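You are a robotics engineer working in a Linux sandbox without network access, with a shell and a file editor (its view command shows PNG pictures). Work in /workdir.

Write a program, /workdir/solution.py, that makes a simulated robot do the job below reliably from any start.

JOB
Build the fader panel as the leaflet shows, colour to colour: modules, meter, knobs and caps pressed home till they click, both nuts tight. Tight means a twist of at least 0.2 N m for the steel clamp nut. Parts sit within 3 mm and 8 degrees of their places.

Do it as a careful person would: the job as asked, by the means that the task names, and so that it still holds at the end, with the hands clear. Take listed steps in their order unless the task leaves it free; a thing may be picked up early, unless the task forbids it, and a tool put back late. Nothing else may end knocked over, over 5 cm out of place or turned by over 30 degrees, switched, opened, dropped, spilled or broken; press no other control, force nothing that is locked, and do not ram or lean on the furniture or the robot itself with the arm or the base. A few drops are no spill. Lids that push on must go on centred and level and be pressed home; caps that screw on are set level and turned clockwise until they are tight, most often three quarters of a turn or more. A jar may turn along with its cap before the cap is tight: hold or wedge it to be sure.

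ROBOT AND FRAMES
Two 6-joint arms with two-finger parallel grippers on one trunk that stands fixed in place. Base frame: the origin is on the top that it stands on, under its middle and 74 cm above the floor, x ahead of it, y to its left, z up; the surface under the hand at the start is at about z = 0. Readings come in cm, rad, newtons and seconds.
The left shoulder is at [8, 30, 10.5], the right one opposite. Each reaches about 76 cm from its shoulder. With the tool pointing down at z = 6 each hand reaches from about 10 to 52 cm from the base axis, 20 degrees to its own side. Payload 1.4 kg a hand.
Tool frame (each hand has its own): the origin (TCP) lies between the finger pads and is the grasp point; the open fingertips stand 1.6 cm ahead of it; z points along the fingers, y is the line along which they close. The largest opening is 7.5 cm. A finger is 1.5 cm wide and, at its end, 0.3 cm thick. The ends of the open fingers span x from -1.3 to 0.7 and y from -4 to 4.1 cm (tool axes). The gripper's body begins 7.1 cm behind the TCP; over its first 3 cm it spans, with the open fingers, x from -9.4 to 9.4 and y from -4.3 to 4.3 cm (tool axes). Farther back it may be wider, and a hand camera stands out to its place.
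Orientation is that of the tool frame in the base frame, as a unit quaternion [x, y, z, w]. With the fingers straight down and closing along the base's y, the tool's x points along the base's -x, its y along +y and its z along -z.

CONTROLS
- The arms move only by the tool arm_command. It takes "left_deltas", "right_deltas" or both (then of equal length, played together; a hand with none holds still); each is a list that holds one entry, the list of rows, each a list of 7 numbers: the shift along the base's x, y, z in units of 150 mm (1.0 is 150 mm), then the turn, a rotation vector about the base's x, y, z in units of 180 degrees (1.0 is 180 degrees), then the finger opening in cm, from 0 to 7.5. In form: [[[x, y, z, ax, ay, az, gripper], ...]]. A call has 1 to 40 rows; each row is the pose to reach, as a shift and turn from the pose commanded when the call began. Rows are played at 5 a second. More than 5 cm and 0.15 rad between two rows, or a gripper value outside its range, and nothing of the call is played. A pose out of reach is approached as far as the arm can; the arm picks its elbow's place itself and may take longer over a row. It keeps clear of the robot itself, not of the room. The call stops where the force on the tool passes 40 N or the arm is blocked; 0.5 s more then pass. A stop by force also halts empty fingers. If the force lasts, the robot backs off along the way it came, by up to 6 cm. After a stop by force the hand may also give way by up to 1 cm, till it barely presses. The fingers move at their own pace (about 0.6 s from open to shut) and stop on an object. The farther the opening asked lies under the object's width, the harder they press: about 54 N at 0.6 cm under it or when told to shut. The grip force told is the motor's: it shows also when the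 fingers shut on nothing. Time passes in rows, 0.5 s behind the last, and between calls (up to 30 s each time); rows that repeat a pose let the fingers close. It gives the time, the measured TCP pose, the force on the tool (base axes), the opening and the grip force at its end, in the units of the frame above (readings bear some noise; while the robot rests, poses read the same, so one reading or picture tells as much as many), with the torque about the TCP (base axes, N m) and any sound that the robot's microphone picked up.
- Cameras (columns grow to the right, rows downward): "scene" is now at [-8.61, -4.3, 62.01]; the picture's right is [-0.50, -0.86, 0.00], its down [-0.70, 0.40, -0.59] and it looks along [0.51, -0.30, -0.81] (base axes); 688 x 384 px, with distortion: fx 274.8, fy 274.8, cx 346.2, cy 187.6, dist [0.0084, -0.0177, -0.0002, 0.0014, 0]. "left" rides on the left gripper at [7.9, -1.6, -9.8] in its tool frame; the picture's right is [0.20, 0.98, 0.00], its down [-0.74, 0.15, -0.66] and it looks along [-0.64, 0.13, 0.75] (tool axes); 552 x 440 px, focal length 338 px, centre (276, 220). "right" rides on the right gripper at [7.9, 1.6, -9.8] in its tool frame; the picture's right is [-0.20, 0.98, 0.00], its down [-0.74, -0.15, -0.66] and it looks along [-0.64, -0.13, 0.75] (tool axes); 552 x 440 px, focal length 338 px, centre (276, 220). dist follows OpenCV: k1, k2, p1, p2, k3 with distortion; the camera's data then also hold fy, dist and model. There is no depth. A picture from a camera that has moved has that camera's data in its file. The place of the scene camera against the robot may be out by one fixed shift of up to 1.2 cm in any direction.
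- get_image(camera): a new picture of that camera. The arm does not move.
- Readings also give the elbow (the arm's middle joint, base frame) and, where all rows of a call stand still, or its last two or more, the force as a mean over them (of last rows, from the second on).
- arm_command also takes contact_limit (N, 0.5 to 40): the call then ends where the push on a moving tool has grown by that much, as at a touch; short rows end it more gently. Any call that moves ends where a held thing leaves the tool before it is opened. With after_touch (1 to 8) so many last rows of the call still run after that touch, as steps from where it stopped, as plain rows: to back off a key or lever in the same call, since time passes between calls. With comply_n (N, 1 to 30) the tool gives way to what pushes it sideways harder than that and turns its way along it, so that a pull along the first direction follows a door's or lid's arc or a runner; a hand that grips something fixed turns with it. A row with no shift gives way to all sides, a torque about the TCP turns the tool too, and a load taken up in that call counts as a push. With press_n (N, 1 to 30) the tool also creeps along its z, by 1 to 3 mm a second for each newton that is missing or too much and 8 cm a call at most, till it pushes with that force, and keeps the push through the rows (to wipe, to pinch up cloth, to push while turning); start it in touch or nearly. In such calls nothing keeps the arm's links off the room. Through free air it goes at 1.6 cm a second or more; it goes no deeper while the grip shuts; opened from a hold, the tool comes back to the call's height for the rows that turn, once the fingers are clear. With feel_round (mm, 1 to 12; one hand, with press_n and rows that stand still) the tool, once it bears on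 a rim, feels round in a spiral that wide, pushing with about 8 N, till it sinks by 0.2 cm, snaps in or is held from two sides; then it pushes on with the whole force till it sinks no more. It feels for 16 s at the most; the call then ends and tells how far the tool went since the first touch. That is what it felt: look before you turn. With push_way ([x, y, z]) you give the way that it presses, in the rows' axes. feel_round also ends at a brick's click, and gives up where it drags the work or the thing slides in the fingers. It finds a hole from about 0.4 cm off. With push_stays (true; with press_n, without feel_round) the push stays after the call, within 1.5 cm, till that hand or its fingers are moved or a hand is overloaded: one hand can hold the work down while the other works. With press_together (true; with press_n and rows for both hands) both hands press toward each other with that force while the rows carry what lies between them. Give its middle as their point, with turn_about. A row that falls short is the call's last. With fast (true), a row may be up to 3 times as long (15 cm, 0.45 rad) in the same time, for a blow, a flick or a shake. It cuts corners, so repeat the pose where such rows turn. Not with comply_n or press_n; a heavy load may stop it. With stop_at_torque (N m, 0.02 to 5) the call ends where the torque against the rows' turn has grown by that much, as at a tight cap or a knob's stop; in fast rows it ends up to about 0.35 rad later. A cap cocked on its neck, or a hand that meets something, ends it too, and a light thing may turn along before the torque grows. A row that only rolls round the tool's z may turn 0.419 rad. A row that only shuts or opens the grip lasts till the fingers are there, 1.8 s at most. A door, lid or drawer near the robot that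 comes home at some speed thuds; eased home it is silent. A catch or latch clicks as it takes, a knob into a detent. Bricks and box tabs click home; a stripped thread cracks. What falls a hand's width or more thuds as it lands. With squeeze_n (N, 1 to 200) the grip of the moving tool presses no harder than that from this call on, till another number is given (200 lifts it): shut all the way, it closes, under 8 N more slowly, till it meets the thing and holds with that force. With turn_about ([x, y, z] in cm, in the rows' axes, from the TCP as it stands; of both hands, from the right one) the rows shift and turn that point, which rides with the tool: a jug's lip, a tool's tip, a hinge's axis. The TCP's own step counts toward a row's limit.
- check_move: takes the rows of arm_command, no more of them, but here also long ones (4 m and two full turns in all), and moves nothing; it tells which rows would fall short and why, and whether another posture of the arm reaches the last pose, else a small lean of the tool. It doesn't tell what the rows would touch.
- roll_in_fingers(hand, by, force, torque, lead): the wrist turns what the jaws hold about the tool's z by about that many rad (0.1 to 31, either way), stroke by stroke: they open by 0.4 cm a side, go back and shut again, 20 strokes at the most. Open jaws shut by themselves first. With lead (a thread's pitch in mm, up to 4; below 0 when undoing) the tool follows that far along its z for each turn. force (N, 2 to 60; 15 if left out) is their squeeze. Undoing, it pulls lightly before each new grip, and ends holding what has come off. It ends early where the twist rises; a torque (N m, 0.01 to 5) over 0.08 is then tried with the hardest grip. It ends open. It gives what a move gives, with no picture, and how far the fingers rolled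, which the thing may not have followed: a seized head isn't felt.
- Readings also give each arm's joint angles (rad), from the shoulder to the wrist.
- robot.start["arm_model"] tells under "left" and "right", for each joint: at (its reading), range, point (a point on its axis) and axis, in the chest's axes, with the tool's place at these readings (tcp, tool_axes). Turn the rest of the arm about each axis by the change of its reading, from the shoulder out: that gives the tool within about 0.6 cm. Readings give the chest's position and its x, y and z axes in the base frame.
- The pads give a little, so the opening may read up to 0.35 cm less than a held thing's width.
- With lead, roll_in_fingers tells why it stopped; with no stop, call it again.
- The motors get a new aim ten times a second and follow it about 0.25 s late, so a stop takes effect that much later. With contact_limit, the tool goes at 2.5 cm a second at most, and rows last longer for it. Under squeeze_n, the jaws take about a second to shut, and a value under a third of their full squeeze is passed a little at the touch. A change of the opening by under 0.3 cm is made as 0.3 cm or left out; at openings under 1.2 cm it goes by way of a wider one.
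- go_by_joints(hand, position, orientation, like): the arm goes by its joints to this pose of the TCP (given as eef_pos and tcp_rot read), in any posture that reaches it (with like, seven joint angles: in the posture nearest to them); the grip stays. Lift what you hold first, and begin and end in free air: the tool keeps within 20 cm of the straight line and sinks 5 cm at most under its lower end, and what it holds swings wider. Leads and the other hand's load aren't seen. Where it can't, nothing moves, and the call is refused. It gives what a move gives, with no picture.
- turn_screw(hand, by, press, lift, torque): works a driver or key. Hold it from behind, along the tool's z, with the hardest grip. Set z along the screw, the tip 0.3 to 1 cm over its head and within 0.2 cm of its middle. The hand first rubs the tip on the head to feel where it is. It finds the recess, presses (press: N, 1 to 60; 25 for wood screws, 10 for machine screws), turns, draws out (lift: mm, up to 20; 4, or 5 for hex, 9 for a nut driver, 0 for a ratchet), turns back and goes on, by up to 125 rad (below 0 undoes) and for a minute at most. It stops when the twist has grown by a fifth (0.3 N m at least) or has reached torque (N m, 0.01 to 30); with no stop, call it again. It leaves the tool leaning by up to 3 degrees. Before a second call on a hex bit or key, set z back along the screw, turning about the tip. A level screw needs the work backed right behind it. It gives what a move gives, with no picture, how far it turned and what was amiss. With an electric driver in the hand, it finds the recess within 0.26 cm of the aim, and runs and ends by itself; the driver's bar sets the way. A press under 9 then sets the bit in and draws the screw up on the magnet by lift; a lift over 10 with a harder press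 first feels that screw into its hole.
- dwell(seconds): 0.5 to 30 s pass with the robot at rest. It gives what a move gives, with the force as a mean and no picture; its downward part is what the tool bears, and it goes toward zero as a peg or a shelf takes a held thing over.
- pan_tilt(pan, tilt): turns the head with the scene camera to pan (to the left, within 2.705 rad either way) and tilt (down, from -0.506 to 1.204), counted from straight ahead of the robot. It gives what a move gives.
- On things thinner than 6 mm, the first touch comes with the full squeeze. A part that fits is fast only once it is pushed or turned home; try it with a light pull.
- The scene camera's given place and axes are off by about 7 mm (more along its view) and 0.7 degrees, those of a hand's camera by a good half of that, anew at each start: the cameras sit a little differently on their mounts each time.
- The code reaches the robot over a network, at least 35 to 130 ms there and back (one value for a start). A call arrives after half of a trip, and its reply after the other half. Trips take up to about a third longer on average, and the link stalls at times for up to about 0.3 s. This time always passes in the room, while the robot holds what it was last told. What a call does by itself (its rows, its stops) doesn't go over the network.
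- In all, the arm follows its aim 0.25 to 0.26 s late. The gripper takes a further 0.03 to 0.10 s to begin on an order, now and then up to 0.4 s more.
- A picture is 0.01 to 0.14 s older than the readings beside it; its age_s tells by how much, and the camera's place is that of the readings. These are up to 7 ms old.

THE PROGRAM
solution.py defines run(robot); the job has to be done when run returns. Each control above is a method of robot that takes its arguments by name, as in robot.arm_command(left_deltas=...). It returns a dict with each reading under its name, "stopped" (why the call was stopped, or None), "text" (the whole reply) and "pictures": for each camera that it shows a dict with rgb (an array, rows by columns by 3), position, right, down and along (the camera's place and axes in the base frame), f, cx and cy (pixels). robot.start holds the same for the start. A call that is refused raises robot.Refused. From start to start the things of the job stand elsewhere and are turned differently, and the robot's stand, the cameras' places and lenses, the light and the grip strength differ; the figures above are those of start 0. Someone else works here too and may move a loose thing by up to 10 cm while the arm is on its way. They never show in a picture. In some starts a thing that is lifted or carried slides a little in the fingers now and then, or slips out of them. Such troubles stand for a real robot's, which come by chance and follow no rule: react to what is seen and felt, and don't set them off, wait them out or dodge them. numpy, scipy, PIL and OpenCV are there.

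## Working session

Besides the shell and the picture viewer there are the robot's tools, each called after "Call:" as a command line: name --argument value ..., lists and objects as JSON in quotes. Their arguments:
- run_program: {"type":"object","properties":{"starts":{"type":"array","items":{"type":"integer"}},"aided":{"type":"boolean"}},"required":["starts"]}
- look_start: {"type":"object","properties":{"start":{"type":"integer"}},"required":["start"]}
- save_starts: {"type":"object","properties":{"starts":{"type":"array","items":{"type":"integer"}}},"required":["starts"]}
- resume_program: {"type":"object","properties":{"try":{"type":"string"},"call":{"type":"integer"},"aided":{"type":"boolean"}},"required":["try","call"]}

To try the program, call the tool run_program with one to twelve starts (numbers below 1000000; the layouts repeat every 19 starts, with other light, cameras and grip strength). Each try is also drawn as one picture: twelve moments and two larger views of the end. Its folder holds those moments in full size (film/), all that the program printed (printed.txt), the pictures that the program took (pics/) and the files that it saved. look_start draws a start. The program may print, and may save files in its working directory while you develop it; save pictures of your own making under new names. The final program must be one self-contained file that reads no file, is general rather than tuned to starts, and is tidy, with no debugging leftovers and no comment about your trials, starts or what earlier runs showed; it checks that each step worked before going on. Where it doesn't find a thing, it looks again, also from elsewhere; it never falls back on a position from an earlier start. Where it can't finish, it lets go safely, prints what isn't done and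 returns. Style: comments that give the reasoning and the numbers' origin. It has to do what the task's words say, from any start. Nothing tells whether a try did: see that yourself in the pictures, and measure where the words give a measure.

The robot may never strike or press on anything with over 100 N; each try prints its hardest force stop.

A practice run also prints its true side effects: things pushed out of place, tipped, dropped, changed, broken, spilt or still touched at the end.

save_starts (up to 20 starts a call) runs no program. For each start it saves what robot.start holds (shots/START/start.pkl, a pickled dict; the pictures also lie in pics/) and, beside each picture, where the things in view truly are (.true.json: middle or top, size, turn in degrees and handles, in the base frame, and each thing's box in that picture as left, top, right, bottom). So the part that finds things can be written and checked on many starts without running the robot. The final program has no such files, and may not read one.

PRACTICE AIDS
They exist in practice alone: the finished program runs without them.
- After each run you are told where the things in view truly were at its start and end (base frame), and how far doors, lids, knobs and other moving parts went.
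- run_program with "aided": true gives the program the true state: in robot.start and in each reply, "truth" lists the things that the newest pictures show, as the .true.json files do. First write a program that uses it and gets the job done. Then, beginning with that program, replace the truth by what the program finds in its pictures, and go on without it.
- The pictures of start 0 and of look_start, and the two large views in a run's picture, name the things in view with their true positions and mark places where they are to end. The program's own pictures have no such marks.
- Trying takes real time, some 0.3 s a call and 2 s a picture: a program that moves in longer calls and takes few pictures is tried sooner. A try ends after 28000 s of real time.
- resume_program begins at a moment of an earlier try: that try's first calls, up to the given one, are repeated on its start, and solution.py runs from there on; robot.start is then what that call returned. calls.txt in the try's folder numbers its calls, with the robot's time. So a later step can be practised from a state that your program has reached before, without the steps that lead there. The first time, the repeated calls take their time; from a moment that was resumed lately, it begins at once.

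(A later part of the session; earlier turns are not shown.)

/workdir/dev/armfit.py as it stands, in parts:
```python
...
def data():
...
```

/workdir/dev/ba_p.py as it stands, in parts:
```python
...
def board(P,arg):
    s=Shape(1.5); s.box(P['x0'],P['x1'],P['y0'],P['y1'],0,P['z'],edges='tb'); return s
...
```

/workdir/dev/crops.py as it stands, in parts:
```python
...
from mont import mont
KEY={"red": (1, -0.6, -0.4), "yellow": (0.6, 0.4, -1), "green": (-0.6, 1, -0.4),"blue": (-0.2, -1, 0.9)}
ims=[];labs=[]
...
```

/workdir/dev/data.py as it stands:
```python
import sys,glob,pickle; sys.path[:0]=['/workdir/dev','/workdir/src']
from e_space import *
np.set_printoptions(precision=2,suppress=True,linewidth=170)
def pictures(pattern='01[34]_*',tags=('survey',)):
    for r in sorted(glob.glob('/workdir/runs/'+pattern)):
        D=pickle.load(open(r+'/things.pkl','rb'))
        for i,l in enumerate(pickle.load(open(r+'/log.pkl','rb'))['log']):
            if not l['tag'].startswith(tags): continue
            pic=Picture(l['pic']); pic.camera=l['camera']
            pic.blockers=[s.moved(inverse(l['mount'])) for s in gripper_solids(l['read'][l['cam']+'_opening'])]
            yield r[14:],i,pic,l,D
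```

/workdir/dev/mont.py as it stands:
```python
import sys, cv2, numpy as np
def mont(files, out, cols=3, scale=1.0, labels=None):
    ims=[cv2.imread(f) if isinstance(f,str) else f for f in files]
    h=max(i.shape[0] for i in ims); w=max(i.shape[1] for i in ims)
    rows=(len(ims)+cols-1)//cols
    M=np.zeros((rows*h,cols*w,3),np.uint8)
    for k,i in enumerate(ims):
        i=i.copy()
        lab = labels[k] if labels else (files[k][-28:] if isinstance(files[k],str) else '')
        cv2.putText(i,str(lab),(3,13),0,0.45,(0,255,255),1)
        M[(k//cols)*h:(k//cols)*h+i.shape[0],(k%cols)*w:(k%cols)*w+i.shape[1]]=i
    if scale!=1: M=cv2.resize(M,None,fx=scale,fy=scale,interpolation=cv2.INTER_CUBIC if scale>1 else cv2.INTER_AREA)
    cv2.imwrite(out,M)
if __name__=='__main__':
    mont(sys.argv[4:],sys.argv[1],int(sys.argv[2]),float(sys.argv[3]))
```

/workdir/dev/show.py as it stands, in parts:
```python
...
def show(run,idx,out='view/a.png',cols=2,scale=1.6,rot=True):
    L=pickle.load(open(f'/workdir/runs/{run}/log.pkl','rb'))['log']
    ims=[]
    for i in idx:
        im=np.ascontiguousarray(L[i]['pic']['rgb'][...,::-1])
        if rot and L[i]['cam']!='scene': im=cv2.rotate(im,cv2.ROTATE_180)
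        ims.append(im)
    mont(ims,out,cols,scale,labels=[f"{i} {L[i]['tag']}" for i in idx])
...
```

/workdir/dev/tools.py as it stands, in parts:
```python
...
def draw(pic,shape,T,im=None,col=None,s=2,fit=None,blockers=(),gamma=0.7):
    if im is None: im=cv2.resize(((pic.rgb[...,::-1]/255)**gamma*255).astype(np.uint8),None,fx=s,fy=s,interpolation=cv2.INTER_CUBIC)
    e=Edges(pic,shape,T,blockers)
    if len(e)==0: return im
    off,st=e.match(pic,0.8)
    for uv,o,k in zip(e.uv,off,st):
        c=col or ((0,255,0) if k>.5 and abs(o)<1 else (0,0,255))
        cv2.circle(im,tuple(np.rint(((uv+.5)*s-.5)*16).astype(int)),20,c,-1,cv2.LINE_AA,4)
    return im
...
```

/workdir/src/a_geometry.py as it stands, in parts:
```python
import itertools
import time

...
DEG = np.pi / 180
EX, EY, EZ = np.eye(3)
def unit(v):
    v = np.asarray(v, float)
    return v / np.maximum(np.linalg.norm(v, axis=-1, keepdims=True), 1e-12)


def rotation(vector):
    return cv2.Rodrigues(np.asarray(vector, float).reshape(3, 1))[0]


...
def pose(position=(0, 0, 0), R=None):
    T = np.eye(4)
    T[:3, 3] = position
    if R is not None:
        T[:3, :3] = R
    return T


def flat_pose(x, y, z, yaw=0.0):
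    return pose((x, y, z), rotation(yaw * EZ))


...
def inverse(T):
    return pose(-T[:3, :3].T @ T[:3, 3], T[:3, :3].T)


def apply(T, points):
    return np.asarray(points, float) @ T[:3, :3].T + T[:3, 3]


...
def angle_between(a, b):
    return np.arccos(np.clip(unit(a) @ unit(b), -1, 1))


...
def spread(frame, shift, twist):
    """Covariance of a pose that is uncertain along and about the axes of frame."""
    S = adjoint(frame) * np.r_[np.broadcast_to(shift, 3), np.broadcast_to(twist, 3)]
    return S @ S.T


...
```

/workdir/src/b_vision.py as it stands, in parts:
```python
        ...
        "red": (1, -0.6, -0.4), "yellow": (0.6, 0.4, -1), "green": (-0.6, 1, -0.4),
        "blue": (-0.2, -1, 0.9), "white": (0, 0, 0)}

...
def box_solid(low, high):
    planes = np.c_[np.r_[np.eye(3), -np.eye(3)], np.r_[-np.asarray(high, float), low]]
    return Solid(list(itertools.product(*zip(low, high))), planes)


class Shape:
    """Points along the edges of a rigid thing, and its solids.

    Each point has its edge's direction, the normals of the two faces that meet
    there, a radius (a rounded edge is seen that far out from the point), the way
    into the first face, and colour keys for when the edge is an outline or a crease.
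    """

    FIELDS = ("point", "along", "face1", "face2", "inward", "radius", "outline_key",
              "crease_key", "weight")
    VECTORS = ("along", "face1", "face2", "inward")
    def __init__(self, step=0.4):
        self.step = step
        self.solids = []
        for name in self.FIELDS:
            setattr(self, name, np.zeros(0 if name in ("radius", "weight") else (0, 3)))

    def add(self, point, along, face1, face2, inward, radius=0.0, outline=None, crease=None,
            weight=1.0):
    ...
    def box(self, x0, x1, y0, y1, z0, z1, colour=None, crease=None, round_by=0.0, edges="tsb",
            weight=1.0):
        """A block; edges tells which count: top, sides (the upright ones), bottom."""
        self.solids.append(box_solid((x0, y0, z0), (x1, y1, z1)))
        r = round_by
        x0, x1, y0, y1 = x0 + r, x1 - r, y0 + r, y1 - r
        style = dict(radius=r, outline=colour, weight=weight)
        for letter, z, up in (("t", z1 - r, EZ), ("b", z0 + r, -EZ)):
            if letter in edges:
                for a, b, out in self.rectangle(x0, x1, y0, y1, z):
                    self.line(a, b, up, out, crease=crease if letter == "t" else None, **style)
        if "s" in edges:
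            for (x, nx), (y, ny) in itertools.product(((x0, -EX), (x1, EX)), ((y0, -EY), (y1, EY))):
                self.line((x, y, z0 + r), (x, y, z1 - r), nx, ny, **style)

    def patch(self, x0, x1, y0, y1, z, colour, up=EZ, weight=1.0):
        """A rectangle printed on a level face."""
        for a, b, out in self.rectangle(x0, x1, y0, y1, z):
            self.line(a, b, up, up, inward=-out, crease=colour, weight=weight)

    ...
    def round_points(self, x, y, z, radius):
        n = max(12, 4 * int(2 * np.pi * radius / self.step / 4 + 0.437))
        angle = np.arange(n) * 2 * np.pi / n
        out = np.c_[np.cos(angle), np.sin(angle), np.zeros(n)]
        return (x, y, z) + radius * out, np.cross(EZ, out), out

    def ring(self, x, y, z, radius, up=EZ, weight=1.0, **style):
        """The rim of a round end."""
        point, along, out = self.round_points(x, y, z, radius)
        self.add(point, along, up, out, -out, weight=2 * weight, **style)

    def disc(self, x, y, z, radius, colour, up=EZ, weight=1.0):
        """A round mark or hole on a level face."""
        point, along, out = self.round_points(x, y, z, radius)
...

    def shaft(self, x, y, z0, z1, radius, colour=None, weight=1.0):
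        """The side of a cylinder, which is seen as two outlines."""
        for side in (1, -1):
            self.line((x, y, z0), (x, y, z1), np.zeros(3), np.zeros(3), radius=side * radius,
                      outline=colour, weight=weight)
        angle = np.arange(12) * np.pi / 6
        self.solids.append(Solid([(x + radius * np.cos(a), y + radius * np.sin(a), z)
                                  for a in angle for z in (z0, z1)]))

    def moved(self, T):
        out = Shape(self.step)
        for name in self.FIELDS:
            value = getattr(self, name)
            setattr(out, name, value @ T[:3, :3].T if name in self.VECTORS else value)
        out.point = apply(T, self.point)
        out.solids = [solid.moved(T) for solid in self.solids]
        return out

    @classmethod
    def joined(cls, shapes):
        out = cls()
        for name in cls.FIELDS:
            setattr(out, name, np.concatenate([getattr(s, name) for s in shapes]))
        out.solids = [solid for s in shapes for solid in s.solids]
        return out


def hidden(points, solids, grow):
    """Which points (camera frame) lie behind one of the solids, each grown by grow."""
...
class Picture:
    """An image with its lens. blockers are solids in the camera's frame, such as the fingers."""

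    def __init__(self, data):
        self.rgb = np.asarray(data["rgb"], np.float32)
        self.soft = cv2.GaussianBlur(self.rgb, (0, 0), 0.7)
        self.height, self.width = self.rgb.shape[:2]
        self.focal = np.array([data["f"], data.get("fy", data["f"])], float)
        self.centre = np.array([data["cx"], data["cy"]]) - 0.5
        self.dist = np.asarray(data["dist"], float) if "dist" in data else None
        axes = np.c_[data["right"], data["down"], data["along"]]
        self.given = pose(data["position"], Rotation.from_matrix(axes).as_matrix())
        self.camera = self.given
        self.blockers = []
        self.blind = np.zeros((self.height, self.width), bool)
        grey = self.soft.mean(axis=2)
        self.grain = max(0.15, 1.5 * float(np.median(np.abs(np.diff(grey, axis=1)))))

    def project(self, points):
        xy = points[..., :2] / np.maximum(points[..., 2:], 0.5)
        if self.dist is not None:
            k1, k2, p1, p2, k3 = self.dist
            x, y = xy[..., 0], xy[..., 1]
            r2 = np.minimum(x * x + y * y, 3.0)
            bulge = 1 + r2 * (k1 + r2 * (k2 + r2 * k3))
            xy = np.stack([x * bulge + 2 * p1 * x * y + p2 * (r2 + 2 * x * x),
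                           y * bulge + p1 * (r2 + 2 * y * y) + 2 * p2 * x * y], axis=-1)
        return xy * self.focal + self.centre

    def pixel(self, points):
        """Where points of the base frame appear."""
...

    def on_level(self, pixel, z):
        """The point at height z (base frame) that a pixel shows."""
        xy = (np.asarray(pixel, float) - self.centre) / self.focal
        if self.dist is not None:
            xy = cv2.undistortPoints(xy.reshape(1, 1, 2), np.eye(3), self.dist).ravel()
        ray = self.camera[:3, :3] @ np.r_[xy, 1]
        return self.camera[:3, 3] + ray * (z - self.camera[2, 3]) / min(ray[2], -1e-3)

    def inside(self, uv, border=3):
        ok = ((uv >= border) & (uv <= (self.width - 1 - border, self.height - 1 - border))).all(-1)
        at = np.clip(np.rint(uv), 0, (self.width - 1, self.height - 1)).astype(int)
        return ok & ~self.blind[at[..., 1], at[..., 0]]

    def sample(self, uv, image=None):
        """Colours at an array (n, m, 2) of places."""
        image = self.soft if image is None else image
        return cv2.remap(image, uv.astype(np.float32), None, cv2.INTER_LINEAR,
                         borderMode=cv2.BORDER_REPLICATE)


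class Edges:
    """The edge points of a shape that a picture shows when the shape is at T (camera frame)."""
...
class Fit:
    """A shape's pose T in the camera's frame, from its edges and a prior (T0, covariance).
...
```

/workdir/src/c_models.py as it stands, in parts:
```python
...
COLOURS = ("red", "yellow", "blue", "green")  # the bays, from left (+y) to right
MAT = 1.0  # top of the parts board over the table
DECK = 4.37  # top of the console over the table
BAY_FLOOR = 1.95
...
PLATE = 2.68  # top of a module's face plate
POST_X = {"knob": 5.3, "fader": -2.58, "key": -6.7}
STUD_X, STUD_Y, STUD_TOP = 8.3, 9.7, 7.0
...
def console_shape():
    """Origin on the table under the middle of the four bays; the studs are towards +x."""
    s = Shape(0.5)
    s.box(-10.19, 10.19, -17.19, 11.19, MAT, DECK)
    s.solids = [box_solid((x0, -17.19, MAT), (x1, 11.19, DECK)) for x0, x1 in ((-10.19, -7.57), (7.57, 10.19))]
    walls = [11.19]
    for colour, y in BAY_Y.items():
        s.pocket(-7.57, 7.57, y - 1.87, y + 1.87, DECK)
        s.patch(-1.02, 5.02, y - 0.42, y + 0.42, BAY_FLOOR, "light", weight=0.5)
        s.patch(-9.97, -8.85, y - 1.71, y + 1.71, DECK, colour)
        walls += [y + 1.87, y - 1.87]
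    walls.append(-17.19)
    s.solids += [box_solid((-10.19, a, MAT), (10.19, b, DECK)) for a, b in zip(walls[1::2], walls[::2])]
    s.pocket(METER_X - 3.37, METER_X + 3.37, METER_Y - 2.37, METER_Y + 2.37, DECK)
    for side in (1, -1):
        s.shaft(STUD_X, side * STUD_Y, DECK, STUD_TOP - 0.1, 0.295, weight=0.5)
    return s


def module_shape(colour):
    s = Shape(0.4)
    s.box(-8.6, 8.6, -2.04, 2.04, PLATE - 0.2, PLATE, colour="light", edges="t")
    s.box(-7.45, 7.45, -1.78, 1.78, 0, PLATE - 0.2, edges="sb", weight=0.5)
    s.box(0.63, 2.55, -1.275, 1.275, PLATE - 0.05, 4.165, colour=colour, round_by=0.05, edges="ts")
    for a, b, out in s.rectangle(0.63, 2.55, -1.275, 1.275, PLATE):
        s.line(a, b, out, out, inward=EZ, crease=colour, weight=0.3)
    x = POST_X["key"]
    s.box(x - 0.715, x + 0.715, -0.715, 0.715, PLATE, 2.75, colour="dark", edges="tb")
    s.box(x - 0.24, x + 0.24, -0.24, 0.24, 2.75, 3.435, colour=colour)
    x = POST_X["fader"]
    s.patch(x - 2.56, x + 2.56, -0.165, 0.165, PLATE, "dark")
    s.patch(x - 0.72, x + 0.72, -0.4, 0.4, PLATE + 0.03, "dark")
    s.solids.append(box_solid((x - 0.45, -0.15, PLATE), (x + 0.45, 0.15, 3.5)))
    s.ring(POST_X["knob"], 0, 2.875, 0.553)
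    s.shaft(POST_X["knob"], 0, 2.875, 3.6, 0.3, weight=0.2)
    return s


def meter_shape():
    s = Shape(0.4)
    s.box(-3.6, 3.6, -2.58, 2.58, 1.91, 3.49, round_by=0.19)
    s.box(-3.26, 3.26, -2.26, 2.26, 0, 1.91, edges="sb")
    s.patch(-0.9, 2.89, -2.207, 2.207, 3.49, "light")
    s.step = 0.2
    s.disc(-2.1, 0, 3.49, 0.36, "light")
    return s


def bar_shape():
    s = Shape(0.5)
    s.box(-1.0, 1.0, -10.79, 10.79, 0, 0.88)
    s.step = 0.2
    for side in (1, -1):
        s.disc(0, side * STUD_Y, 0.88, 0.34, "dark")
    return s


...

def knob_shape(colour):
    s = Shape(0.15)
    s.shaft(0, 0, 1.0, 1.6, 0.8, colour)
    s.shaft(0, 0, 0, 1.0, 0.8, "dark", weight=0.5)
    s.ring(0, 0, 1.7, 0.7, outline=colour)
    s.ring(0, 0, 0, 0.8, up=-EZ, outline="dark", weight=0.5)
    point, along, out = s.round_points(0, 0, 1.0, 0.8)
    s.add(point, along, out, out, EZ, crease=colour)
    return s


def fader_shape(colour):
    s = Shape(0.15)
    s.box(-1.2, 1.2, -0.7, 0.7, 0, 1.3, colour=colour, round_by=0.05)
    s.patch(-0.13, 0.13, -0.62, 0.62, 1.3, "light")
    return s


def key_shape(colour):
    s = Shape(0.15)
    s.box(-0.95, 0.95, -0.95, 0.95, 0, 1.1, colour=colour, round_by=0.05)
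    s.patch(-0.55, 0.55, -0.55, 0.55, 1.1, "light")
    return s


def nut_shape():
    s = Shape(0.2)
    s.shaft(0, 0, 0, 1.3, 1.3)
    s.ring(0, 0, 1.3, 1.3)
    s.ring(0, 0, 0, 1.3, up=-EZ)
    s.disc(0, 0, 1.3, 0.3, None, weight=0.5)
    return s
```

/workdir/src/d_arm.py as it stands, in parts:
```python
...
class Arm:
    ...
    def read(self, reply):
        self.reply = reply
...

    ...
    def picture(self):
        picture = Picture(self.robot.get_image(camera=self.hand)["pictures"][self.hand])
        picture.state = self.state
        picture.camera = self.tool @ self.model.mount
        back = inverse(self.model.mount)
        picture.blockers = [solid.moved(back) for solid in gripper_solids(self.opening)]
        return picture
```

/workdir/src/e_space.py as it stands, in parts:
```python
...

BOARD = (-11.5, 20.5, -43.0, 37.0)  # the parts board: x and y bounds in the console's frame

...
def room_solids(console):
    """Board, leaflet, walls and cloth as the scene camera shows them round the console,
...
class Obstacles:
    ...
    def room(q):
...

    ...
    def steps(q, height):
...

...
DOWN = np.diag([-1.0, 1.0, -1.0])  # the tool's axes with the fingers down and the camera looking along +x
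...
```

```bash
cd /workdir && python3 - <<'E'
s=open('src/b_vision.py').read()
s=s.replace('''    """Points along the edges of a rigid thing, and its solids.
''','''    """Points along the edges of a rigid thing, its solids, and its paint: (corners, colour).
''')
s=s.replace("        self.solids = []\n        for name in self.FIELDS:","        self.solids, self.paint = [], []\n        for name in self.FIELDS:")
s=s.replace('''        self.solids.append(box_solid((x0, y0, z0), (x1, y1, z1)))
        r = round_by''','''        self.solids.append(box_solid((x0, y0, z0), (x1, y1, z1)))
        self.paint.append((self.solids[-1].corners, colour))
        r = round_by''')
s=s.replace('''        """A rectangle printed on a level face."""
''','''        """A rectangle printed on a level face."""
        self.paint.append((np.array(list(itertools.product((x0, x1), (y0, y1), (z,)))), colour))
''')
s=s.replace('''                                  for a in angle for z in (z0, z1)]))

    def moved''','''                                  for a in angle for z in (z0, z1)]))
        self.paint.append((self.solids[-1].corners, colour))

    def moved''')
s=s.replace('''        out.solids = [solid.moved(T) for solid in self.solids]
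''','''        out.solids = [solid.moved(T) for solid in self.solids]
        out.paint = [(apply(T, corners), colour) for corners, colour in self.paint]
''')
s=s.replace('''        out.solids = [solid for s in shapes for solid in s.solids]
''','''        out.solids = [solid for s in shapes for solid in s.solids]
        out.paint = [coat for s in shapes for coat in s.paint]
''')
s=s.replace('''        self.rgb = np.asarray(data["rgb"], np.float32)
        self.soft = cv2.GaussianBlur(self.rgb, (0, 0), 0.7)
        self.height, self.width = self.rgb.shape[:2]''','''        self.soft = cv2.GaussianBlur(np.asarray(data["rgb"], np.float32), (0, 0), 0.7)
        self.height, self.width = self.soft.shape[:2]''')
s=s.replace("        self.blind = np.zeros((self.height, self.width), bool)\n","")
old=s[s.index("    def on_level"):s.index("    def sample")]
new='''    def on_level(self, pixel, z):
        """The points at height z (base frame) that pixels show."""
        xy = (np.asarray(pixel, float) - self.centre) / self.focal
        if self.dist is not None:
            xy = cv2.undistortPoints(xy.reshape(-1, 1, 2), np.eye(3), self.dist).reshape(xy.shape)
        ray = xy @ self.camera[:3, :2].T + self.camera[:3, 2]
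        return self.camera[:3, 3] + ray * (np.asarray(z)[..., None] - self.camera[2, 3]) / np.minimum(ray[..., 2:], -1e-3)

    def inside(self, uv, border=3):
        return ((uv >= border) & (uv <= (self.width - 1 - border, self.height - 1 - border))).all(-1)

    def shows(self, points, solids=(), grow=0.1):
        """Which points (base frame) are in view, hidden neither by blockers nor by these solids."""
        back = inverse(self.camera)
        local = apply(back, points)
        seen = (local[:, 2] > 2) & self.inside(self.project(local))
        seen[seen] = ~hidden(local[seen], self.blockers + [s.moved(back) for s in solids], grow)
        return seen

'''
s=s.replace(old,new)
s=s.replace('''    def sample(self, uv, image=None):
        """Colours at an array (n, m, 2) of places."""
        image = self.soft if image is None else image''','''    def sample(self, uv, image=None):
        """Colours, or the values of another image, at an array (n, m, 2) of places."""
        image = self.soft if image is None else image''')
s=s.replace('"blue": (-0.2, -1, 0.9), "white": (0, 0, 0)}','"blue": (-0.2, -1, 0.9)}')
open('src/b_vision.py','w').write(s)

s=open('src/c_models.py').read()
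old=s[s.index("def module_shape"):s.index("def meter_shape")]
new='''def module_shape(colour):
    s = Shape(0.4)
    s.box(-8.6, 8.6, -2.04, 2.04, PLATE - 0.2, PLATE, colour="light", edges="t")
    s.box(-7.45, 7.45, -1.78, 1.78, 0, PLATE - 0.2, edges="sb", weight=0.5)
    s.box(0.65, 2.56, -1.27, 1.27, PLATE, 4.11, colour=colour)
    x = POST_X["fader cap"]
    s.patch(x - 2.57, x + 2.57, -0.16, 0.16, PLATE, "dark")
    s.step = 0.25
    s.box(x - 0.71, x + 0.71, -0.41, 0.41, PLATE, 2.75, colour="dark", edges="tb")
    s.solids.append(box_solid((x - 0.4, -0.15, PLATE), (x + 0.4, 0.15, 3.7)))
    x = POST_X["keycap"]
    s.box(x - 0.72, x + 0.72, -0.72, 0.72, PLATE, 2.77, colour="dark", edges="tb")
    s.box(x - 0.245, x + 0.245, -0.245, 0.245, 2.77, 3.415, colour=colour, edges="ts")
    x = POST_X["knob"]
    s.ring(x, 0, 2.87, 0.55, weight=0.5)
    s.shaft(x, 0, 2.87, 3.67, 0.295, weight=0.3)
    return s


'''
s=s.replace(old,new)
s=s.replace('POST_X = {"knob": 5.3, "fader": -2.58, "key": -6.7}','POST_X = {"knob": 5.3, "fader cap": -2.59, "keycap": -6.72}')
s=s.replace('''        s.patch(-1.02, 5.02, y - 0.42, y + 0.42, BAY_FLOOR, "light", weight=0.5)''','''        s.patch(-1.02, 5.02, y - 0.42, y + 0.42, BAY_FLOOR, "yellow", weight=0.5)''')
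s=s.replace("def meter_shape():","def meter_shape(colour=None):").replace("def bar_shape():","def bar_shape(colour=None):")
s=s[:s.index("def knob_shape")]+'''def knob_shape(colour):
    s = Shape(0.2)
    s.shaft(0, 0, 0.88, 1.55, 0.793, colour)
    s.shaft(0, 0, 0.02, 0.88, 0.79)
    s.ring(0, 0, 1.55, 0.793, outline=colour)
    s.ring(0, 0, 0.02, 0.79, up=-EZ)
    s.disc(0, 0, 0, 0.31, None, up=-EZ, weight=0.2)
    point, along, out = s.round_points(0, 0, 0.88, 0.793)
    s.add(point, along, out, out, EZ, crease=colour, weight=3)
    return s


def fader_shape(colour):
    s = Shape(0.2)
    s.box(-1.191, 1.191, -0.684, 0.684, 0.01, 1.28, colour=colour)
    s.patch(-0.1, 0.1, -0.656, 0.656, 1.32, "light")
    return s


def key_shape(colour):
    s = Shape(0.2)
    s.box(-0.931, 0.931, -0.931, 0.931, 0.02, 1.065, colour=colour)
    s.patch(-0.559, 0.559, -0.559, 0.559, 1.115, "light")
    return s


def nut_shape(colour=None):
    s = Shape(0.25)
    s.shaft(0, 0, 0, 1.25, 1.29)
    for z, up in ((1.25, EZ), (0, -EZ)):
        s.ring(0, 0, z, 1.29, up=up, weight=2)
        s.disc(0, 0, z, 0.28, "dark", up=up)
    return s


class Kind:
    """A sort of part.

    mark   its point that is easy to spot in a picture
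    turns  in how many ways, round its z, it is the same; round ones get 24
    rests  its other ways of lying on a level, as turns from upright
    grips  (middle, closing direction, width) for the fingers
    """

    def __init__(self, name, shape_of, mark, turns, rests, grips):
        self.name, self.mark, self.turns = name, np.array(mark, float), turns
        self.shapes = {colour: shape_of(colour) for colour in COLOURS + (None,)}
        self.corners = np.concatenate([s.corners for s in self.shapes[None].solids])
        self.middle = (self.corners.min(axis=0) + self.corners.max(axis=0)) / 2
        self.small = np.ptp(self.corners, axis=0).max() < 3
        self.rests = [np.eye(3)] + [rotation(v) for v in rests]
        self.grips = [(np.array(p, float), axis, width) for p, axis, width in grips]


def round_grips(z, width):
    return [((0, 0, z), rotation(k * np.pi / 12 * EZ) @ EY, width) for k in range(12)]


SIDE_X, SIDE_Y, OVER = np.pi / 2 * EX, np.pi / 2 * EY, np.pi * EY
MODULE = Kind("module", module_shape, (1.6, 0, 3.7), 1, [1.47 * EX, -1.47 * EX],
              [((1.6, 0, 3.45), EY, 2.55), ((1.6, 0, 3.45), EX, 1.92)])
METER = Kind("meter", meter_shape, (1.0, 0, 3.49), 1, [], [((0, 0, 2.7), EY, 5.16)])
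BAR = Kind("clamp bar", bar_shape, (0, STUD_Y, 0.88), 2, [], [((0, y, 0.44), EX, 2.0) for y in (0, 1.5, -1.5)])
NUT = Kind("nut", nut_shape, (0, 0, 1.25), 24, [SIDE_Y], round_grips(0.63, 2.58) + [((0, 0, 0.63), EZ, 1.25)])
KNOB = Kind("knob", knob_shape, (0, 0, 1.22), 24, [SIDE_Y, OVER], round_grips(0.83, 1.6) + [((0, 0, 0.83), EZ, 1.66)])
FADER = Kind("fader cap", fader_shape, (0, 0, 0.65), 2, [SIDE_X, SIDE_Y, OVER],
             [((0, 0, 0.65), axis, width) for axis, width in ((EY, 1.4), (EX, 2.4), (EZ, 1.3))])
KEY = Kind("keycap", key_shape, (0, 0, 0.55), 4, [SIDE_Y, OVER],
           [((0, 0, 0.55), axis, width) for axis, width in ((EY, 1.9), (EX, 1.9), (EZ, 1.1))])
CAPS = (KNOB, FADER, KEY)
CONSOLE = console_shape()
'''
open('src/c_models.py','w').write(s)
s=open('src/e_space.py').read()
s=s.replace("BOARD = (-11.5, 20.5, -43.0, 37.0)","BOARD = (-11.6, 20.4, -43.2, 37.2)")
open('src/e_space.py','w').write(s)
E
sed -i 's/pic.rgb\[/pic.soft[/' dev/tools.py
cat > src/f_find.py <<'E'
from e_space import *

# ---------------------------------------------------------------------------
# Finding the parts in pictures.
# ---------------------------------------------------------------------------

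# Hue as (log R/G, log B/G) less that of the grey table, measured on the parts.
HUES = {"red": (0.93, -0.05), "yellow": (0.21, -1.09), "green": (-0.61, -0.43), "blue": (-0.39, 0.55)}
BOARD_HUE = np.array([-0.17, 0.22])
# The share of each hue that other things have too: the board's wooden edge and its blue top.
DULL = {"red": 0.15, "yellow": 0.3, "green": 0.1, "blue": 0.4}


class Thing:
    """A part and where it is. doubt (about 0 to 1) tells how badly pictures and model agreed."""

    def __init__(self, kind, colour, T, doubt=0.0):
        self.kind, self.colour, self.pose, self.doubt = kind, colour, T, doubt
        self.shape = kind.shapes[colour]
        self.seated = False
        self.views = []

    def __str__(self):
        return f"{self.colour} {self.kind.name}" if self.colour else self.kind.name

    @property
    def middle(self):
        return apply(self.pose, self.kind.middle)

    @property
    def solids(self):
        return [solid.moved(self.pose) for solid in self.shape.solids]

    @property
    def lean(self):
        """How far it is from its nearest way of lying flat."""
        return min(angle_between(self.pose[2, :3], rotation(k * np.pi / 2 * EZ) @ R[2])
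                   for R in self.kind.rests for k in range(4)) if self.kind.turns < 24 else min(
                       abs(np.arccos(np.clip(self.pose[2, 2], -1, 1)) - np.arccos(R[2, 2])) for R in self.kind.rests + [DOWN])


def lying_spread(camera, T, kind, shift, twist, flat=True):
    """Covariance (camera frame) of a part on a level, or of one that may lean."""
    frame = inverse(camera) @ pose(apply(T, kind.middle))
    tilt = 0.5 * DEG if flat else 12 * DEG
    return spread(frame, (shift, shift, 0.12 if flat else 0.2), (tilt, tilt, twist))


def chroma(picture):
    logs = np.log(picture.soft + 4)
    return logs[..., ::2] - logs[..., 1:2]


def tint(picture, colour, window=np.s_[:, :]):
    """For each pixel, from 0 for the background to 1 for the colour of a part."""
    logs = np.log(picture.soft[window] + 4)
    hue = np.array(HUES[colour], np.float32)
    c = (logs[..., ::2] - logs[..., 1:2] - picture.cast.astype(np.float32)) / (hue @ hue)
    along, across = c @ hue, np.abs(c @ (hue[::-1] * np.float32((1, -1))))
    return np.clip((np.minimum(along, 3 * (along - 2 * across)) - DULL[colour]) / (0.85 - DULL[colour]), 0, 1)


def blobs(mask, least, most=np.inf):
    """(centre, area, outline) in pixels of the mask's patches, their holes filled."""
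    found = []
    for contour in cv2.findContours(mask.astype(np.uint8), cv2.RETR_CCOMP, cv2.CHAIN_APPROX_SIMPLE)[0]:
        area = -cv2.contourArea(contour, oriented=True)
        if area >= 0 and least <= area + 2 * np.sqrt(area) + 1 <= most:
            hull = cv2.convexHull(contour)
            m = cv2.moments(hull)
            centre = np.array([m["m10"], m["m01"]]) / m["m00"] if m["m00"] else hull[:, 0].mean(axis=0)
            found.append((centre, area + 2 * np.sqrt(area) + 1, hull[:, 0].astype(float)))
    return found


def spots(picture, sign, least, most):
    """Middles of compact patches of least to most cm2, lighter (sign 1) or darker than all round them."""
    grey, found = picture.soft.mean(axis=2), []
    for level in np.geomspace(max(8, grey.min()), grey.max(), 18)[1:-1]:
        for centre, area, hull in blobs(sign * grey > sign * level, 3 + 25 * least, 1000 * most):
            size = area * (np.linalg.norm(picture.on_level(centre, 2) - picture.camera[:3, 3]) / picture.focal[0]) ** 2
            if least < size < most and np.ptp(hull, axis=0).max() < 2.2 * np.sqrt(area):
                found.append(centre)
    # A true spot stands out at more than one level.
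    kept = []
    for centre in found:
        near = [c for c in found if np.abs(c - centre).max() < 3]
        if len(near) > 1 and not any(np.abs(c - centre).max() < 4 for c in kept):
            kept.append(np.mean(near, axis=0))
    return kept


def edge_field(picture):
    """Strength and direction of the edges, as the cosine and sine of twice their normal's angle."""
    dx, dy = (cv2.Sobel(picture.soft, cv2.CV_32F, *order, scale=0.25) for order in ((1, 0), (0, 1)))
    xx, xy, yy = (dx * dx).sum(2), (dx * dy).sum(2), (dy * dy).sum(2)
    clear = 2 * (2.5 * picture.grain + 0.025 * picture.soft.mean(axis=2)) ** 2
    return cv2.GaussianBlur(np.dstack([xx - yy, 2 * xy]) / (xx + yy + 2 * clear)[..., None], (0, 0), 1.3)


def agreement(picture, field, shape, poses):
    """A quick, rough measure of how well each of many poses puts the shape on edges."""
    some = np.flatnonzero(shape.face1.any(axis=1))
    some = some[np.unique(np.linspace(0, len(some) - 1, 150).astype(int))]
    T = inverse(picture.camera) @ poses
    R = T[:, :3, :3].transpose(0, 2, 1)
    point = shape.point[some] @ R + T[:, None, :3, 3]
    seen = np.minimum((shape.face1[some] @ R * point).sum(2), (shape.face2[some] @ R * point).sum(2)) < 0
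    uv = picture.project(point)
    u, v = np.moveaxis(unit(picture.project(point + 0.01 * shape.along[some] @ R) - uv), 2, 0)
    cos, sin = np.moveaxis(picture.sample(uv, field), 2, 0)
    weight = seen * picture.inside(uv) * shape.weight[some]
    return (weight * (cos * (v * v - u * u) - sin * 2 * u * v - 0.2)).sum(1)


def paint(canvas, picture, coats, colour, corner=(0, 0)):
    """Draws (corners, colour) pairs of the base frame in turn: 1 for that colour, 0 for any other."""
    for corners, coat in coats:
        local = apply(inverse(picture.camera), corners)
        if local[:, 2].min() > 2:
            hull = cv2.convexHull(np.rint((picture.project(local) - corner) * 16).astype(np.int32))
            cv2.fillConvexPoly(canvas, hull, int(coat == colour), cv2.LINE_8, 4)


def misfit(picture, thing, T):
    """The area (cm2) in which the picture's colour belies that the thing is at T."""
    centre = apply(T, thing.kind.mark)
    scale = apply(inverse(picture.camera), centre)[2] / picture.focal[0]
    low = np.maximum(picture.pixel(centre) - 1.9 / scale, 0).astype(int)
    high = np.maximum(picture.pixel(centre) + 1.9 / scale, low + 2).astype(int)
    seen = tint(picture, thing.colour, np.s_[low[1]:high[1], low[0]:high[0]])
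    if not seen.size:
        return 3.0
    eye = apply(inverse(T), picture.camera[:3, 3])[2]
    coats = sorted(thing.shape.paint, key=lambda coat: -abs(coat[0][:, 2].mean() - eye))
    canvas = np.zeros((3 * seen.shape[0], 3 * seen.shape[1]), np.uint8)
    for corners, coat in coats:
        hull = cv2.convexHull(np.rint((picture.pixel(apply(T, corners)) - low) * 48 + 16).astype(np.int32))
        cv2.fillConvexPoly(canvas, hull, 255 * (coat == thing.colour), cv2.LINE_8, 4)
    drawn = cv2.GaussianBlur(cv2.resize(canvas, seen.shape[::-1], interpolation=cv2.INTER_AREA) / 255, (0, 0), 1.1)
    return float(np.maximum(np.abs(drawn - seen) - 0.3, 0).sum() * scale ** 2 / 0.7)
E
python3 - <<'E'
import sys; sys.path[:0]=['/workdir/dev']
from data import *
from f_find import *
from mont import mont
ims=[];lab=[]
for n,(r,i,pic,l,D) in enumerate(pictures()):
    if n%9!=0: continue
    pic.cast=np.array([.03,-.03]); im=(pic.soft[...,::-1]*.45).astype(np.uint8)
    W=D['W']; X,Y=np.meshgrid(np.arange(-30,22,2.),np.arange(-48,50,2.)); P=np.c_[X.ravel(),Y.ravel(),0*X.ravel()]
    on=(P[:,0]>BOARD[0])&(P[:,0]<BOARD[1])&(P[:,1]>BOARD[2])&(P[:,1]<BOARD[3]); P[:,2]=on
    ok=pic.shows(apply(W,P))&~((abs(P[:,0])<12)&(P[:,1]>-34)&(P[:,1]<28))
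    if ok.sum()>10: pic.cast=np.median(pic.sample(pic.pixel(apply(W,P[ok]))[None],chroma(pic))[0]-on[ok,None]*BOARD_HUE,0)
    t0=time.time()
    for c,col in zip(COLOURS,((0,0,255),(0,255,255),(255,100,0),(0,255,0))):
        t=tint(pic,c); im[t>.2]=np.array(col)//2; im[t>.5]=col
    t1=time.time()
    for p in spots(pic,-1,.08,.6): cv2.circle(im,tuple(p.astype(int)),7,(255,0,255),1)
    for p in spots(pic,1,8,22): cv2.circle(im,tuple(p.astype(int)),15,(255,255,255),2)
    t2=time.time(); ims.append(cv2.rotate(im,cv2.ROTATE_180)); lab.append(f'{r}:{i} {t1-t0:.2f} {t2-t1:.2f}')
mont(ims[:12],'view/a.png',4,.75,lab)
E
```

```text
(no output)
```

View /workdir/view/a.png

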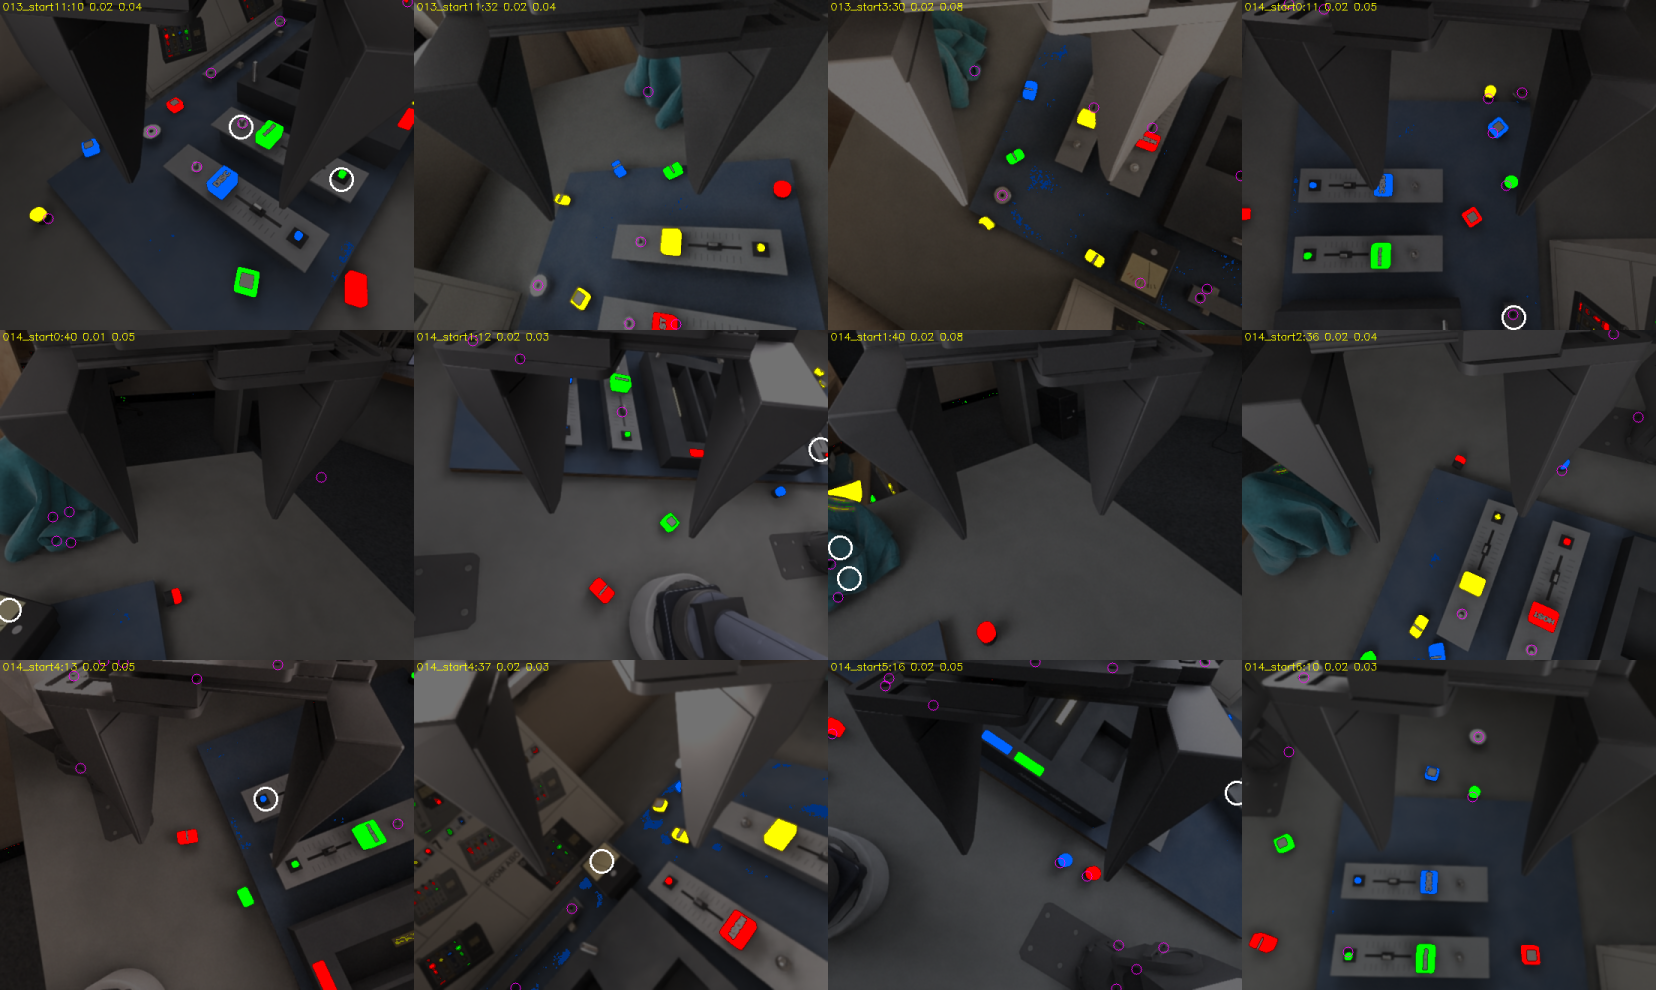

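```bash
cd /workdir && python3 - <<'E'
s=open('src/f_find.py').read()
a=s.index("    @property\n    def lean"); b=s.index("def lying_spread")
s=s[:a]+'''    @property
    def upright(self):
        return self.pose[2, 2] > 0.9 or self.kind is NUT and self.pose[2, 2] < -0.9


'''+s[b:]
s=s.replace("        self.seated = False\n","        self.seated, self.flat = False, True\n")
s=s.replace('''def chroma(picture):
    logs = np.log(picture.soft + 4)
    return logs[..., ::2] - logs[..., 1:2]
''','''def chroma(rgb):
    logs = np.log(rgb + 4)
    return logs[..., ::2] - logs[..., 1:2]
''')
s=s.replace('''    logs = np.log(picture.soft[window] + 4)
    hue = np.array(HUES[colour], np.float32)
    c = (logs[..., ::2] - logs[..., 1:2] - picture.cast.astype(np.float32)) / (hue @ hue)
''','''    hue = np.array(HUES[colour], np.float32)
    c = (chroma(picture.soft[window]) - picture.cast.astype(np.float32)) / (hue @ hue)
''')
a=s.index("def paint("); b=s.index("def misfit")
s=s[:a]+s[b:]
s+='''

def turned(R, count):
    """A rotation, turned about the vertical in count equal steps."""
    return Rotation.from_rotvec(np.outer(np.arange(count) * 2 * np.pi / count, EZ)).as_matrix() @ R


class Bench:
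    """The table with all that is known to be on it."""

    GRID = np.array([(x, y, 0) for x in np.arange(-33, 24, 2.5) for y in np.arange(-50, 52, 2.5)], float)
    TUMBLED = Rotation.random(700, random_state=0).as_matrix()

    def __init__(self, console):
        self.console, self.room = console, room_solids(console)
        self.frame = CONSOLE.moved(console)
        self.things, self.leads, self.casts = [], [], {}

    def solids(self, but=None):
        return self.frame.solids + [s for thing in self.things if thing is not but for s in thing.solids]

    def ground(self, points):
        """The height of table or board under points."""
        x, y, _ = np.moveaxis(apply(inverse(self.console), points), -1, 0)
        return MAT * ((x > BOARD[0]) & (x < BOARD[1]) & (y > BOARD[2]) & (y < BOARD[3]))

    def levels(self, picture, pixel, height):
        """The surfaces on which a thing may lie if this pixel shows a point that far above it."""
        around = np.array([(0, 0, 0), (1, 1, 0), (1, -1, 0), (-1, 1, 0), (-1, -1, 0)]) * 0.6
        found = [z for z in (0.0, MAT) if z in self.ground(picture.on_level(pixel, z + height) + around)]
        for z in (DECK, BAY_FLOOR + PLATE):
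            x, y, _ = apply(inverse(self.console), picture.on_level(pixel, z + height))
            if abs(x) < 10.5 and abs(y + 3) < 14.5:
                found.append(z)
        return found

    def balance(self, picture):
        """Takes the picture's colour cast from the bare table and board."""
        points = apply(self.console, self.GRID)
        points[:, 2] = self.ground(points)
        points = points[picture.shows(points + 0.3 * EZ, self.room[2:] + self.solids())]
        if len(points) > 12:
            hues = chroma(picture.sample(picture.pixel(points)[None])[0])
            self.casts[picture.name] = np.median(hues - np.outer(points[:, 2] / MAT, BOARD_HUE), axis=0)
        picture.cast = self.casts.get(picture.name, np.zeros(2))

    def screens(self, picture, but=None):
        """The known solids, in the camera's frame."""
        back = inverse(picture.camera)
        return [solid.moved(back) for solid in self.room[1:2] + self.solids(but)]

    def judge(self, picture, thing, screens, shift=0.3, twist=8 * DEG):
        """Fits a thing to a picture. Gives its pose and the doubt about it, or None if it is not in view."""
        back = inverse(picture.camera)
        fit = Fit(picture, thing.shape, back @ thing.pose,
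                  lying_spread(picture.camera, thing.pose, thing.kind, shift, twist, thing.flat), screens)
        if fit.count < 0.35 * len(Edges(picture, thing.shape, fit.T, anywhere=True)) or fit.count < 15:
            return None
        T, doubt = picture.camera @ fit.T, 1 - fit.support
        if thing.kind in CAPS:
            doubt = 0.6 * doubt + misfit(picture, thing, T)
        return T, doubt + 0.01 * fit.strain ** 2

    def identify(self, picture, pixel, kinds, colour, screens):
        """Things, the likeliest first, whose mark the pixel may show: upright, lying or leaning."""
        found = []
        for stage, (rarity, enough) in enumerate(((0, 0.22), (0.06, 0.3), (0.2, 0))):
            for kind in kinds:
                groups = ([turned(np.eye(3), 1 if kind.turns == 24 else 48 if kind.small else 180)],
                          [turned(R, 48 if kind.small else 180) for R in kind.rests[1:]],
                          [self.TUMBLED] if kind.small else [])[stage]
                for turns in groups:
                    heights = -((kind.corners - kind.mark) @ turns[:, 2].T).min(axis=0)
                    for level in self.levels(picture, pixel, heights.mean()):
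                        poses = np.tile(np.eye(4), (len(turns), 1, 1))
                        poses[:, :3, :3] = turns
                        poses[:, :3, 3] = picture.on_level(pixel, level + heights) - turns @ kind.mark
                        score = agreement(picture, kind.shapes[colour], poses)
                        for _ in range(1 + (stage > 0)):
                            best = np.argmax(score)
                            score[turns[:, :, 2] @ turns[best, :, 2] > 0.8] = -np.inf
                            thing = Thing(kind, colour, poses[best])
                            thing.flat = stage < 2
                            result = self.judge(picture, thing, screens, 0.2, (5 if kind.small else 2) * DEG)
                            if result:
                                thing.pose, thing.doubt = result[0], result[1] + rarity
                                found.append(thing)
                            if score.max() == -np.inf:
                                break
            found.sort(key=lambda t: t.doubt)
            if found and found[0].doubt < enough:
                break
        return found
'''
s=s.replace("def agreement(picture, field, shape, poses):","def agreement(picture, shape, poses):").replace("picture.sample(uv, field)","picture.sample(uv, picture.edge_field)")
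a=s.index("def edge_field"); b=s.index("def agreement")
s=s[:a]+s[b:]
open('src/f_find.py','w').write(s)
s=open('src/b_vision.py').read()
s=s.replace('''    def project(self, points):
        xy = points''','''    @functools.cached_property
    def edge_field(self):
        """Strength and direction of the edges, as the cosine and sine of twice their normal's angle."""
        dx, dy = (cv2.Sobel(self.soft, cv2.CV_32F, *order, scale=0.25) for order in ((1, 0), (0, 1)))
        xx, xy, yy = (dx * dx).sum(2), (dx * dy).sum(2), (dy * dy).sum(2)
        clear = 4 * (2.5 * self.grain + 0.025 * self.soft.mean(axis=2)) ** 2
        return cv2.GaussianBlur(np.dstack([xx - yy, 2 * xy]) / (xx + yy + clear)[..., None], (0, 0), 1.3)

    def project(self, points):
        xy = points''')
s=s.replace('''    def __init__(self, data):
        self.soft''','''    def __init__(self, data, name="scene"):
        self.name = name
        self.soft''')
open('src/b_vision.py','w').write(s)
s=open('src/a_geometry.py').read(); s=s.replace("import itertools\n","import functools\nimport itertools\n"); open('src/a_geometry.py','w').write(s)
s=open('src/d_arm.py').read(); s=s.replace('["pictures"][self.hand])','["pictures"][self.hand], self.hand)'); open('src/d_arm.py','w').write(s)
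s=open('dev/data.py').read(); s=s.replace("Picture(l['pic'])","Picture(l['pic'],l['cam'])"); open('dev/data.py','w').write(s)
E
cat > dev/t_id.py <<'E'
from data import *
from f_find import *
from mont import mont
from tools import draw
import collections
rows=[];bad=[];lab=[];last=None;tt=0
for r,i,pic,l,D in pictures(tags=('survey','close')):
    if l['tag'].startswith('close') and i%2: continue
    if r!=last: B=Bench(D['W']); last=r
    B.things=[Thing(MODULE,t['name'].split()[0],flat_pose(*t['centre'][:2],1,(t['yaw']+90)*DEG)) for t in D['things'] if 'channel' in t['name']]
    B.balance(pic); scr=B.screens(pic)
    for c in COLOURS:
        for centre,area,hull in blobs(tint(pic,c)>.5,25):
            p=pic.on_level(centre,1.3); ts=[t for t in l['truth']+D['things'] if t['name'].split()[0]==c and t['name'].split()[-1] in('knob','cap','keycap') and np.linalg.norm(pic.pixel(np.array(t['centre']))-centre)<338*1./np.linalg.norm(p-pic.camera[:3,3])]
            if not ts: continue
            t=ts[0]; rim=centre+(hull-centre)*1.0+3*unit(hull-centre)
            if not pic.shows(pic.on_level(rim,2.5),B.solids()).all(): continue
            t0=time.time(); F=B.identify(pic,centre,CAPS,c,scr); tt+=time.time()-t0
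            d=np.linalg.norm(p-pic.camera[:3,3])
            if not F: print('none',r,i,t['name']); continue
            f=F[0]; tilt=np.degrees(np.arccos(np.clip(f.pose[2,2],-1,1))); ok=t['name'].endswith(f.kind.name) and abs(tilt-t['tilt'])<15
            second=next((g.doubt for g in F if g.kind is not f.kind or abs(g.pose[2,2]-f.pose[2,2])>.5 or g.pose[:3,2]@f.pose[:3,2]<.5),9)
            rows.append((t['tilt']>5,ok,d,f.doubt,second,np.linalg.norm(f.middle-t['centre'])))
            if not ok or f.doubt>.4 or (t['tilt']>5 and len(sys.argv)>1):
                im=draw(pic,f.shape,inverse(pic.camera)@f.pose,s=4); u,v=(centre*4).astype(int); h=int(338/d*2.0*4)
                im=cv2.copyMakeBorder(im,h,h,h,h,0)[v:v+2*h,u:u+2*h]; bad.append(cv2.resize(cv2.rotate(im,cv2.ROTATE_180),(200,200),interpolation=cv2.INTER_AREA)); lab.append(f"{r[9:]}:{i} {'ok' if ok else 'X'} {f.kind.name[:3]}{tilt:.0f}/{t['tilt']} {f.doubt:.2f}")
R=np.array(rows); print(len(R),'time each',tt/len(R))
for ly in (0,1):
    for lo,hi in ((0,22),(22,32),(32,45),(45,99)):
        x=R[(R[:,0]==ly)&(R[:,2]>lo)&(R[:,2]<=hi)]
        if len(x): print('lying',ly,lo,hi,'n',len(x),'ok',int(x[:,1].sum()),'doubt ok',np.percentile(x[x[:,1]>0,3],[10,50,90,100]) if x[:,1].any() else '','doubt wrong',x[x[:,1]==0,3],'err',np.percentile(x[:,5],[50,90,100]))
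if bad: mont(bad[:40],'/workdir/view/a.png',8,1,lab)
E
cd dev && python3 t_id.py
```

```text
306 time each 0.1482849354837455
lying 0 0 22 n 61 ok 61 doubt ok [0.055 0.098 0.238 0.415] doubt wrong [] err [0.287 0.564 0.657]
lying 0 22 32 n 71 ok 68 doubt ok [0.051 0.126 0.298 0.806] doubt wrong [0.966 1.279 1.656] err [0.261 0.528 1.481]
lying 0 32 45 n 133 ok 130 doubt ok [0.062 0.183 0.562 2.091] doubt wrong [0.552 0.908 1.981] err [0.349 0.778 1.631]
lying 0 45 99 n 14 ok 9 doubt ok [0.048 0.099 0.537 0.713] doubt wrong [0.679 0.884 1.056 0.683 0.506] err [0.352 1.361 1.947]
lying 1 0 22 n 8 ok 8 doubt ok [0.134 0.204 0.661 1.42 ] doubt wrong [] err [0.342 0.617 0.936]
lying 1 22 32 n 3 ok 3 doubt ok [0.1   0.102 0.278 0.322] doubt wrong [] err [0.396 0.648 0.71 ]
lying 1 32 45 n 14 ok 10 doubt ok [0.192 0.316 0.631 0.699] doubt wrong [0.607 0.63  0.182 0.233] err [0.432 1.306 1.629]
lying 1 45 99 n 2 ok 2 doubt ok [0.418 0.548 0.678 0.71 ] doubt wrong [] err [0.179 0.197 0.201]
```

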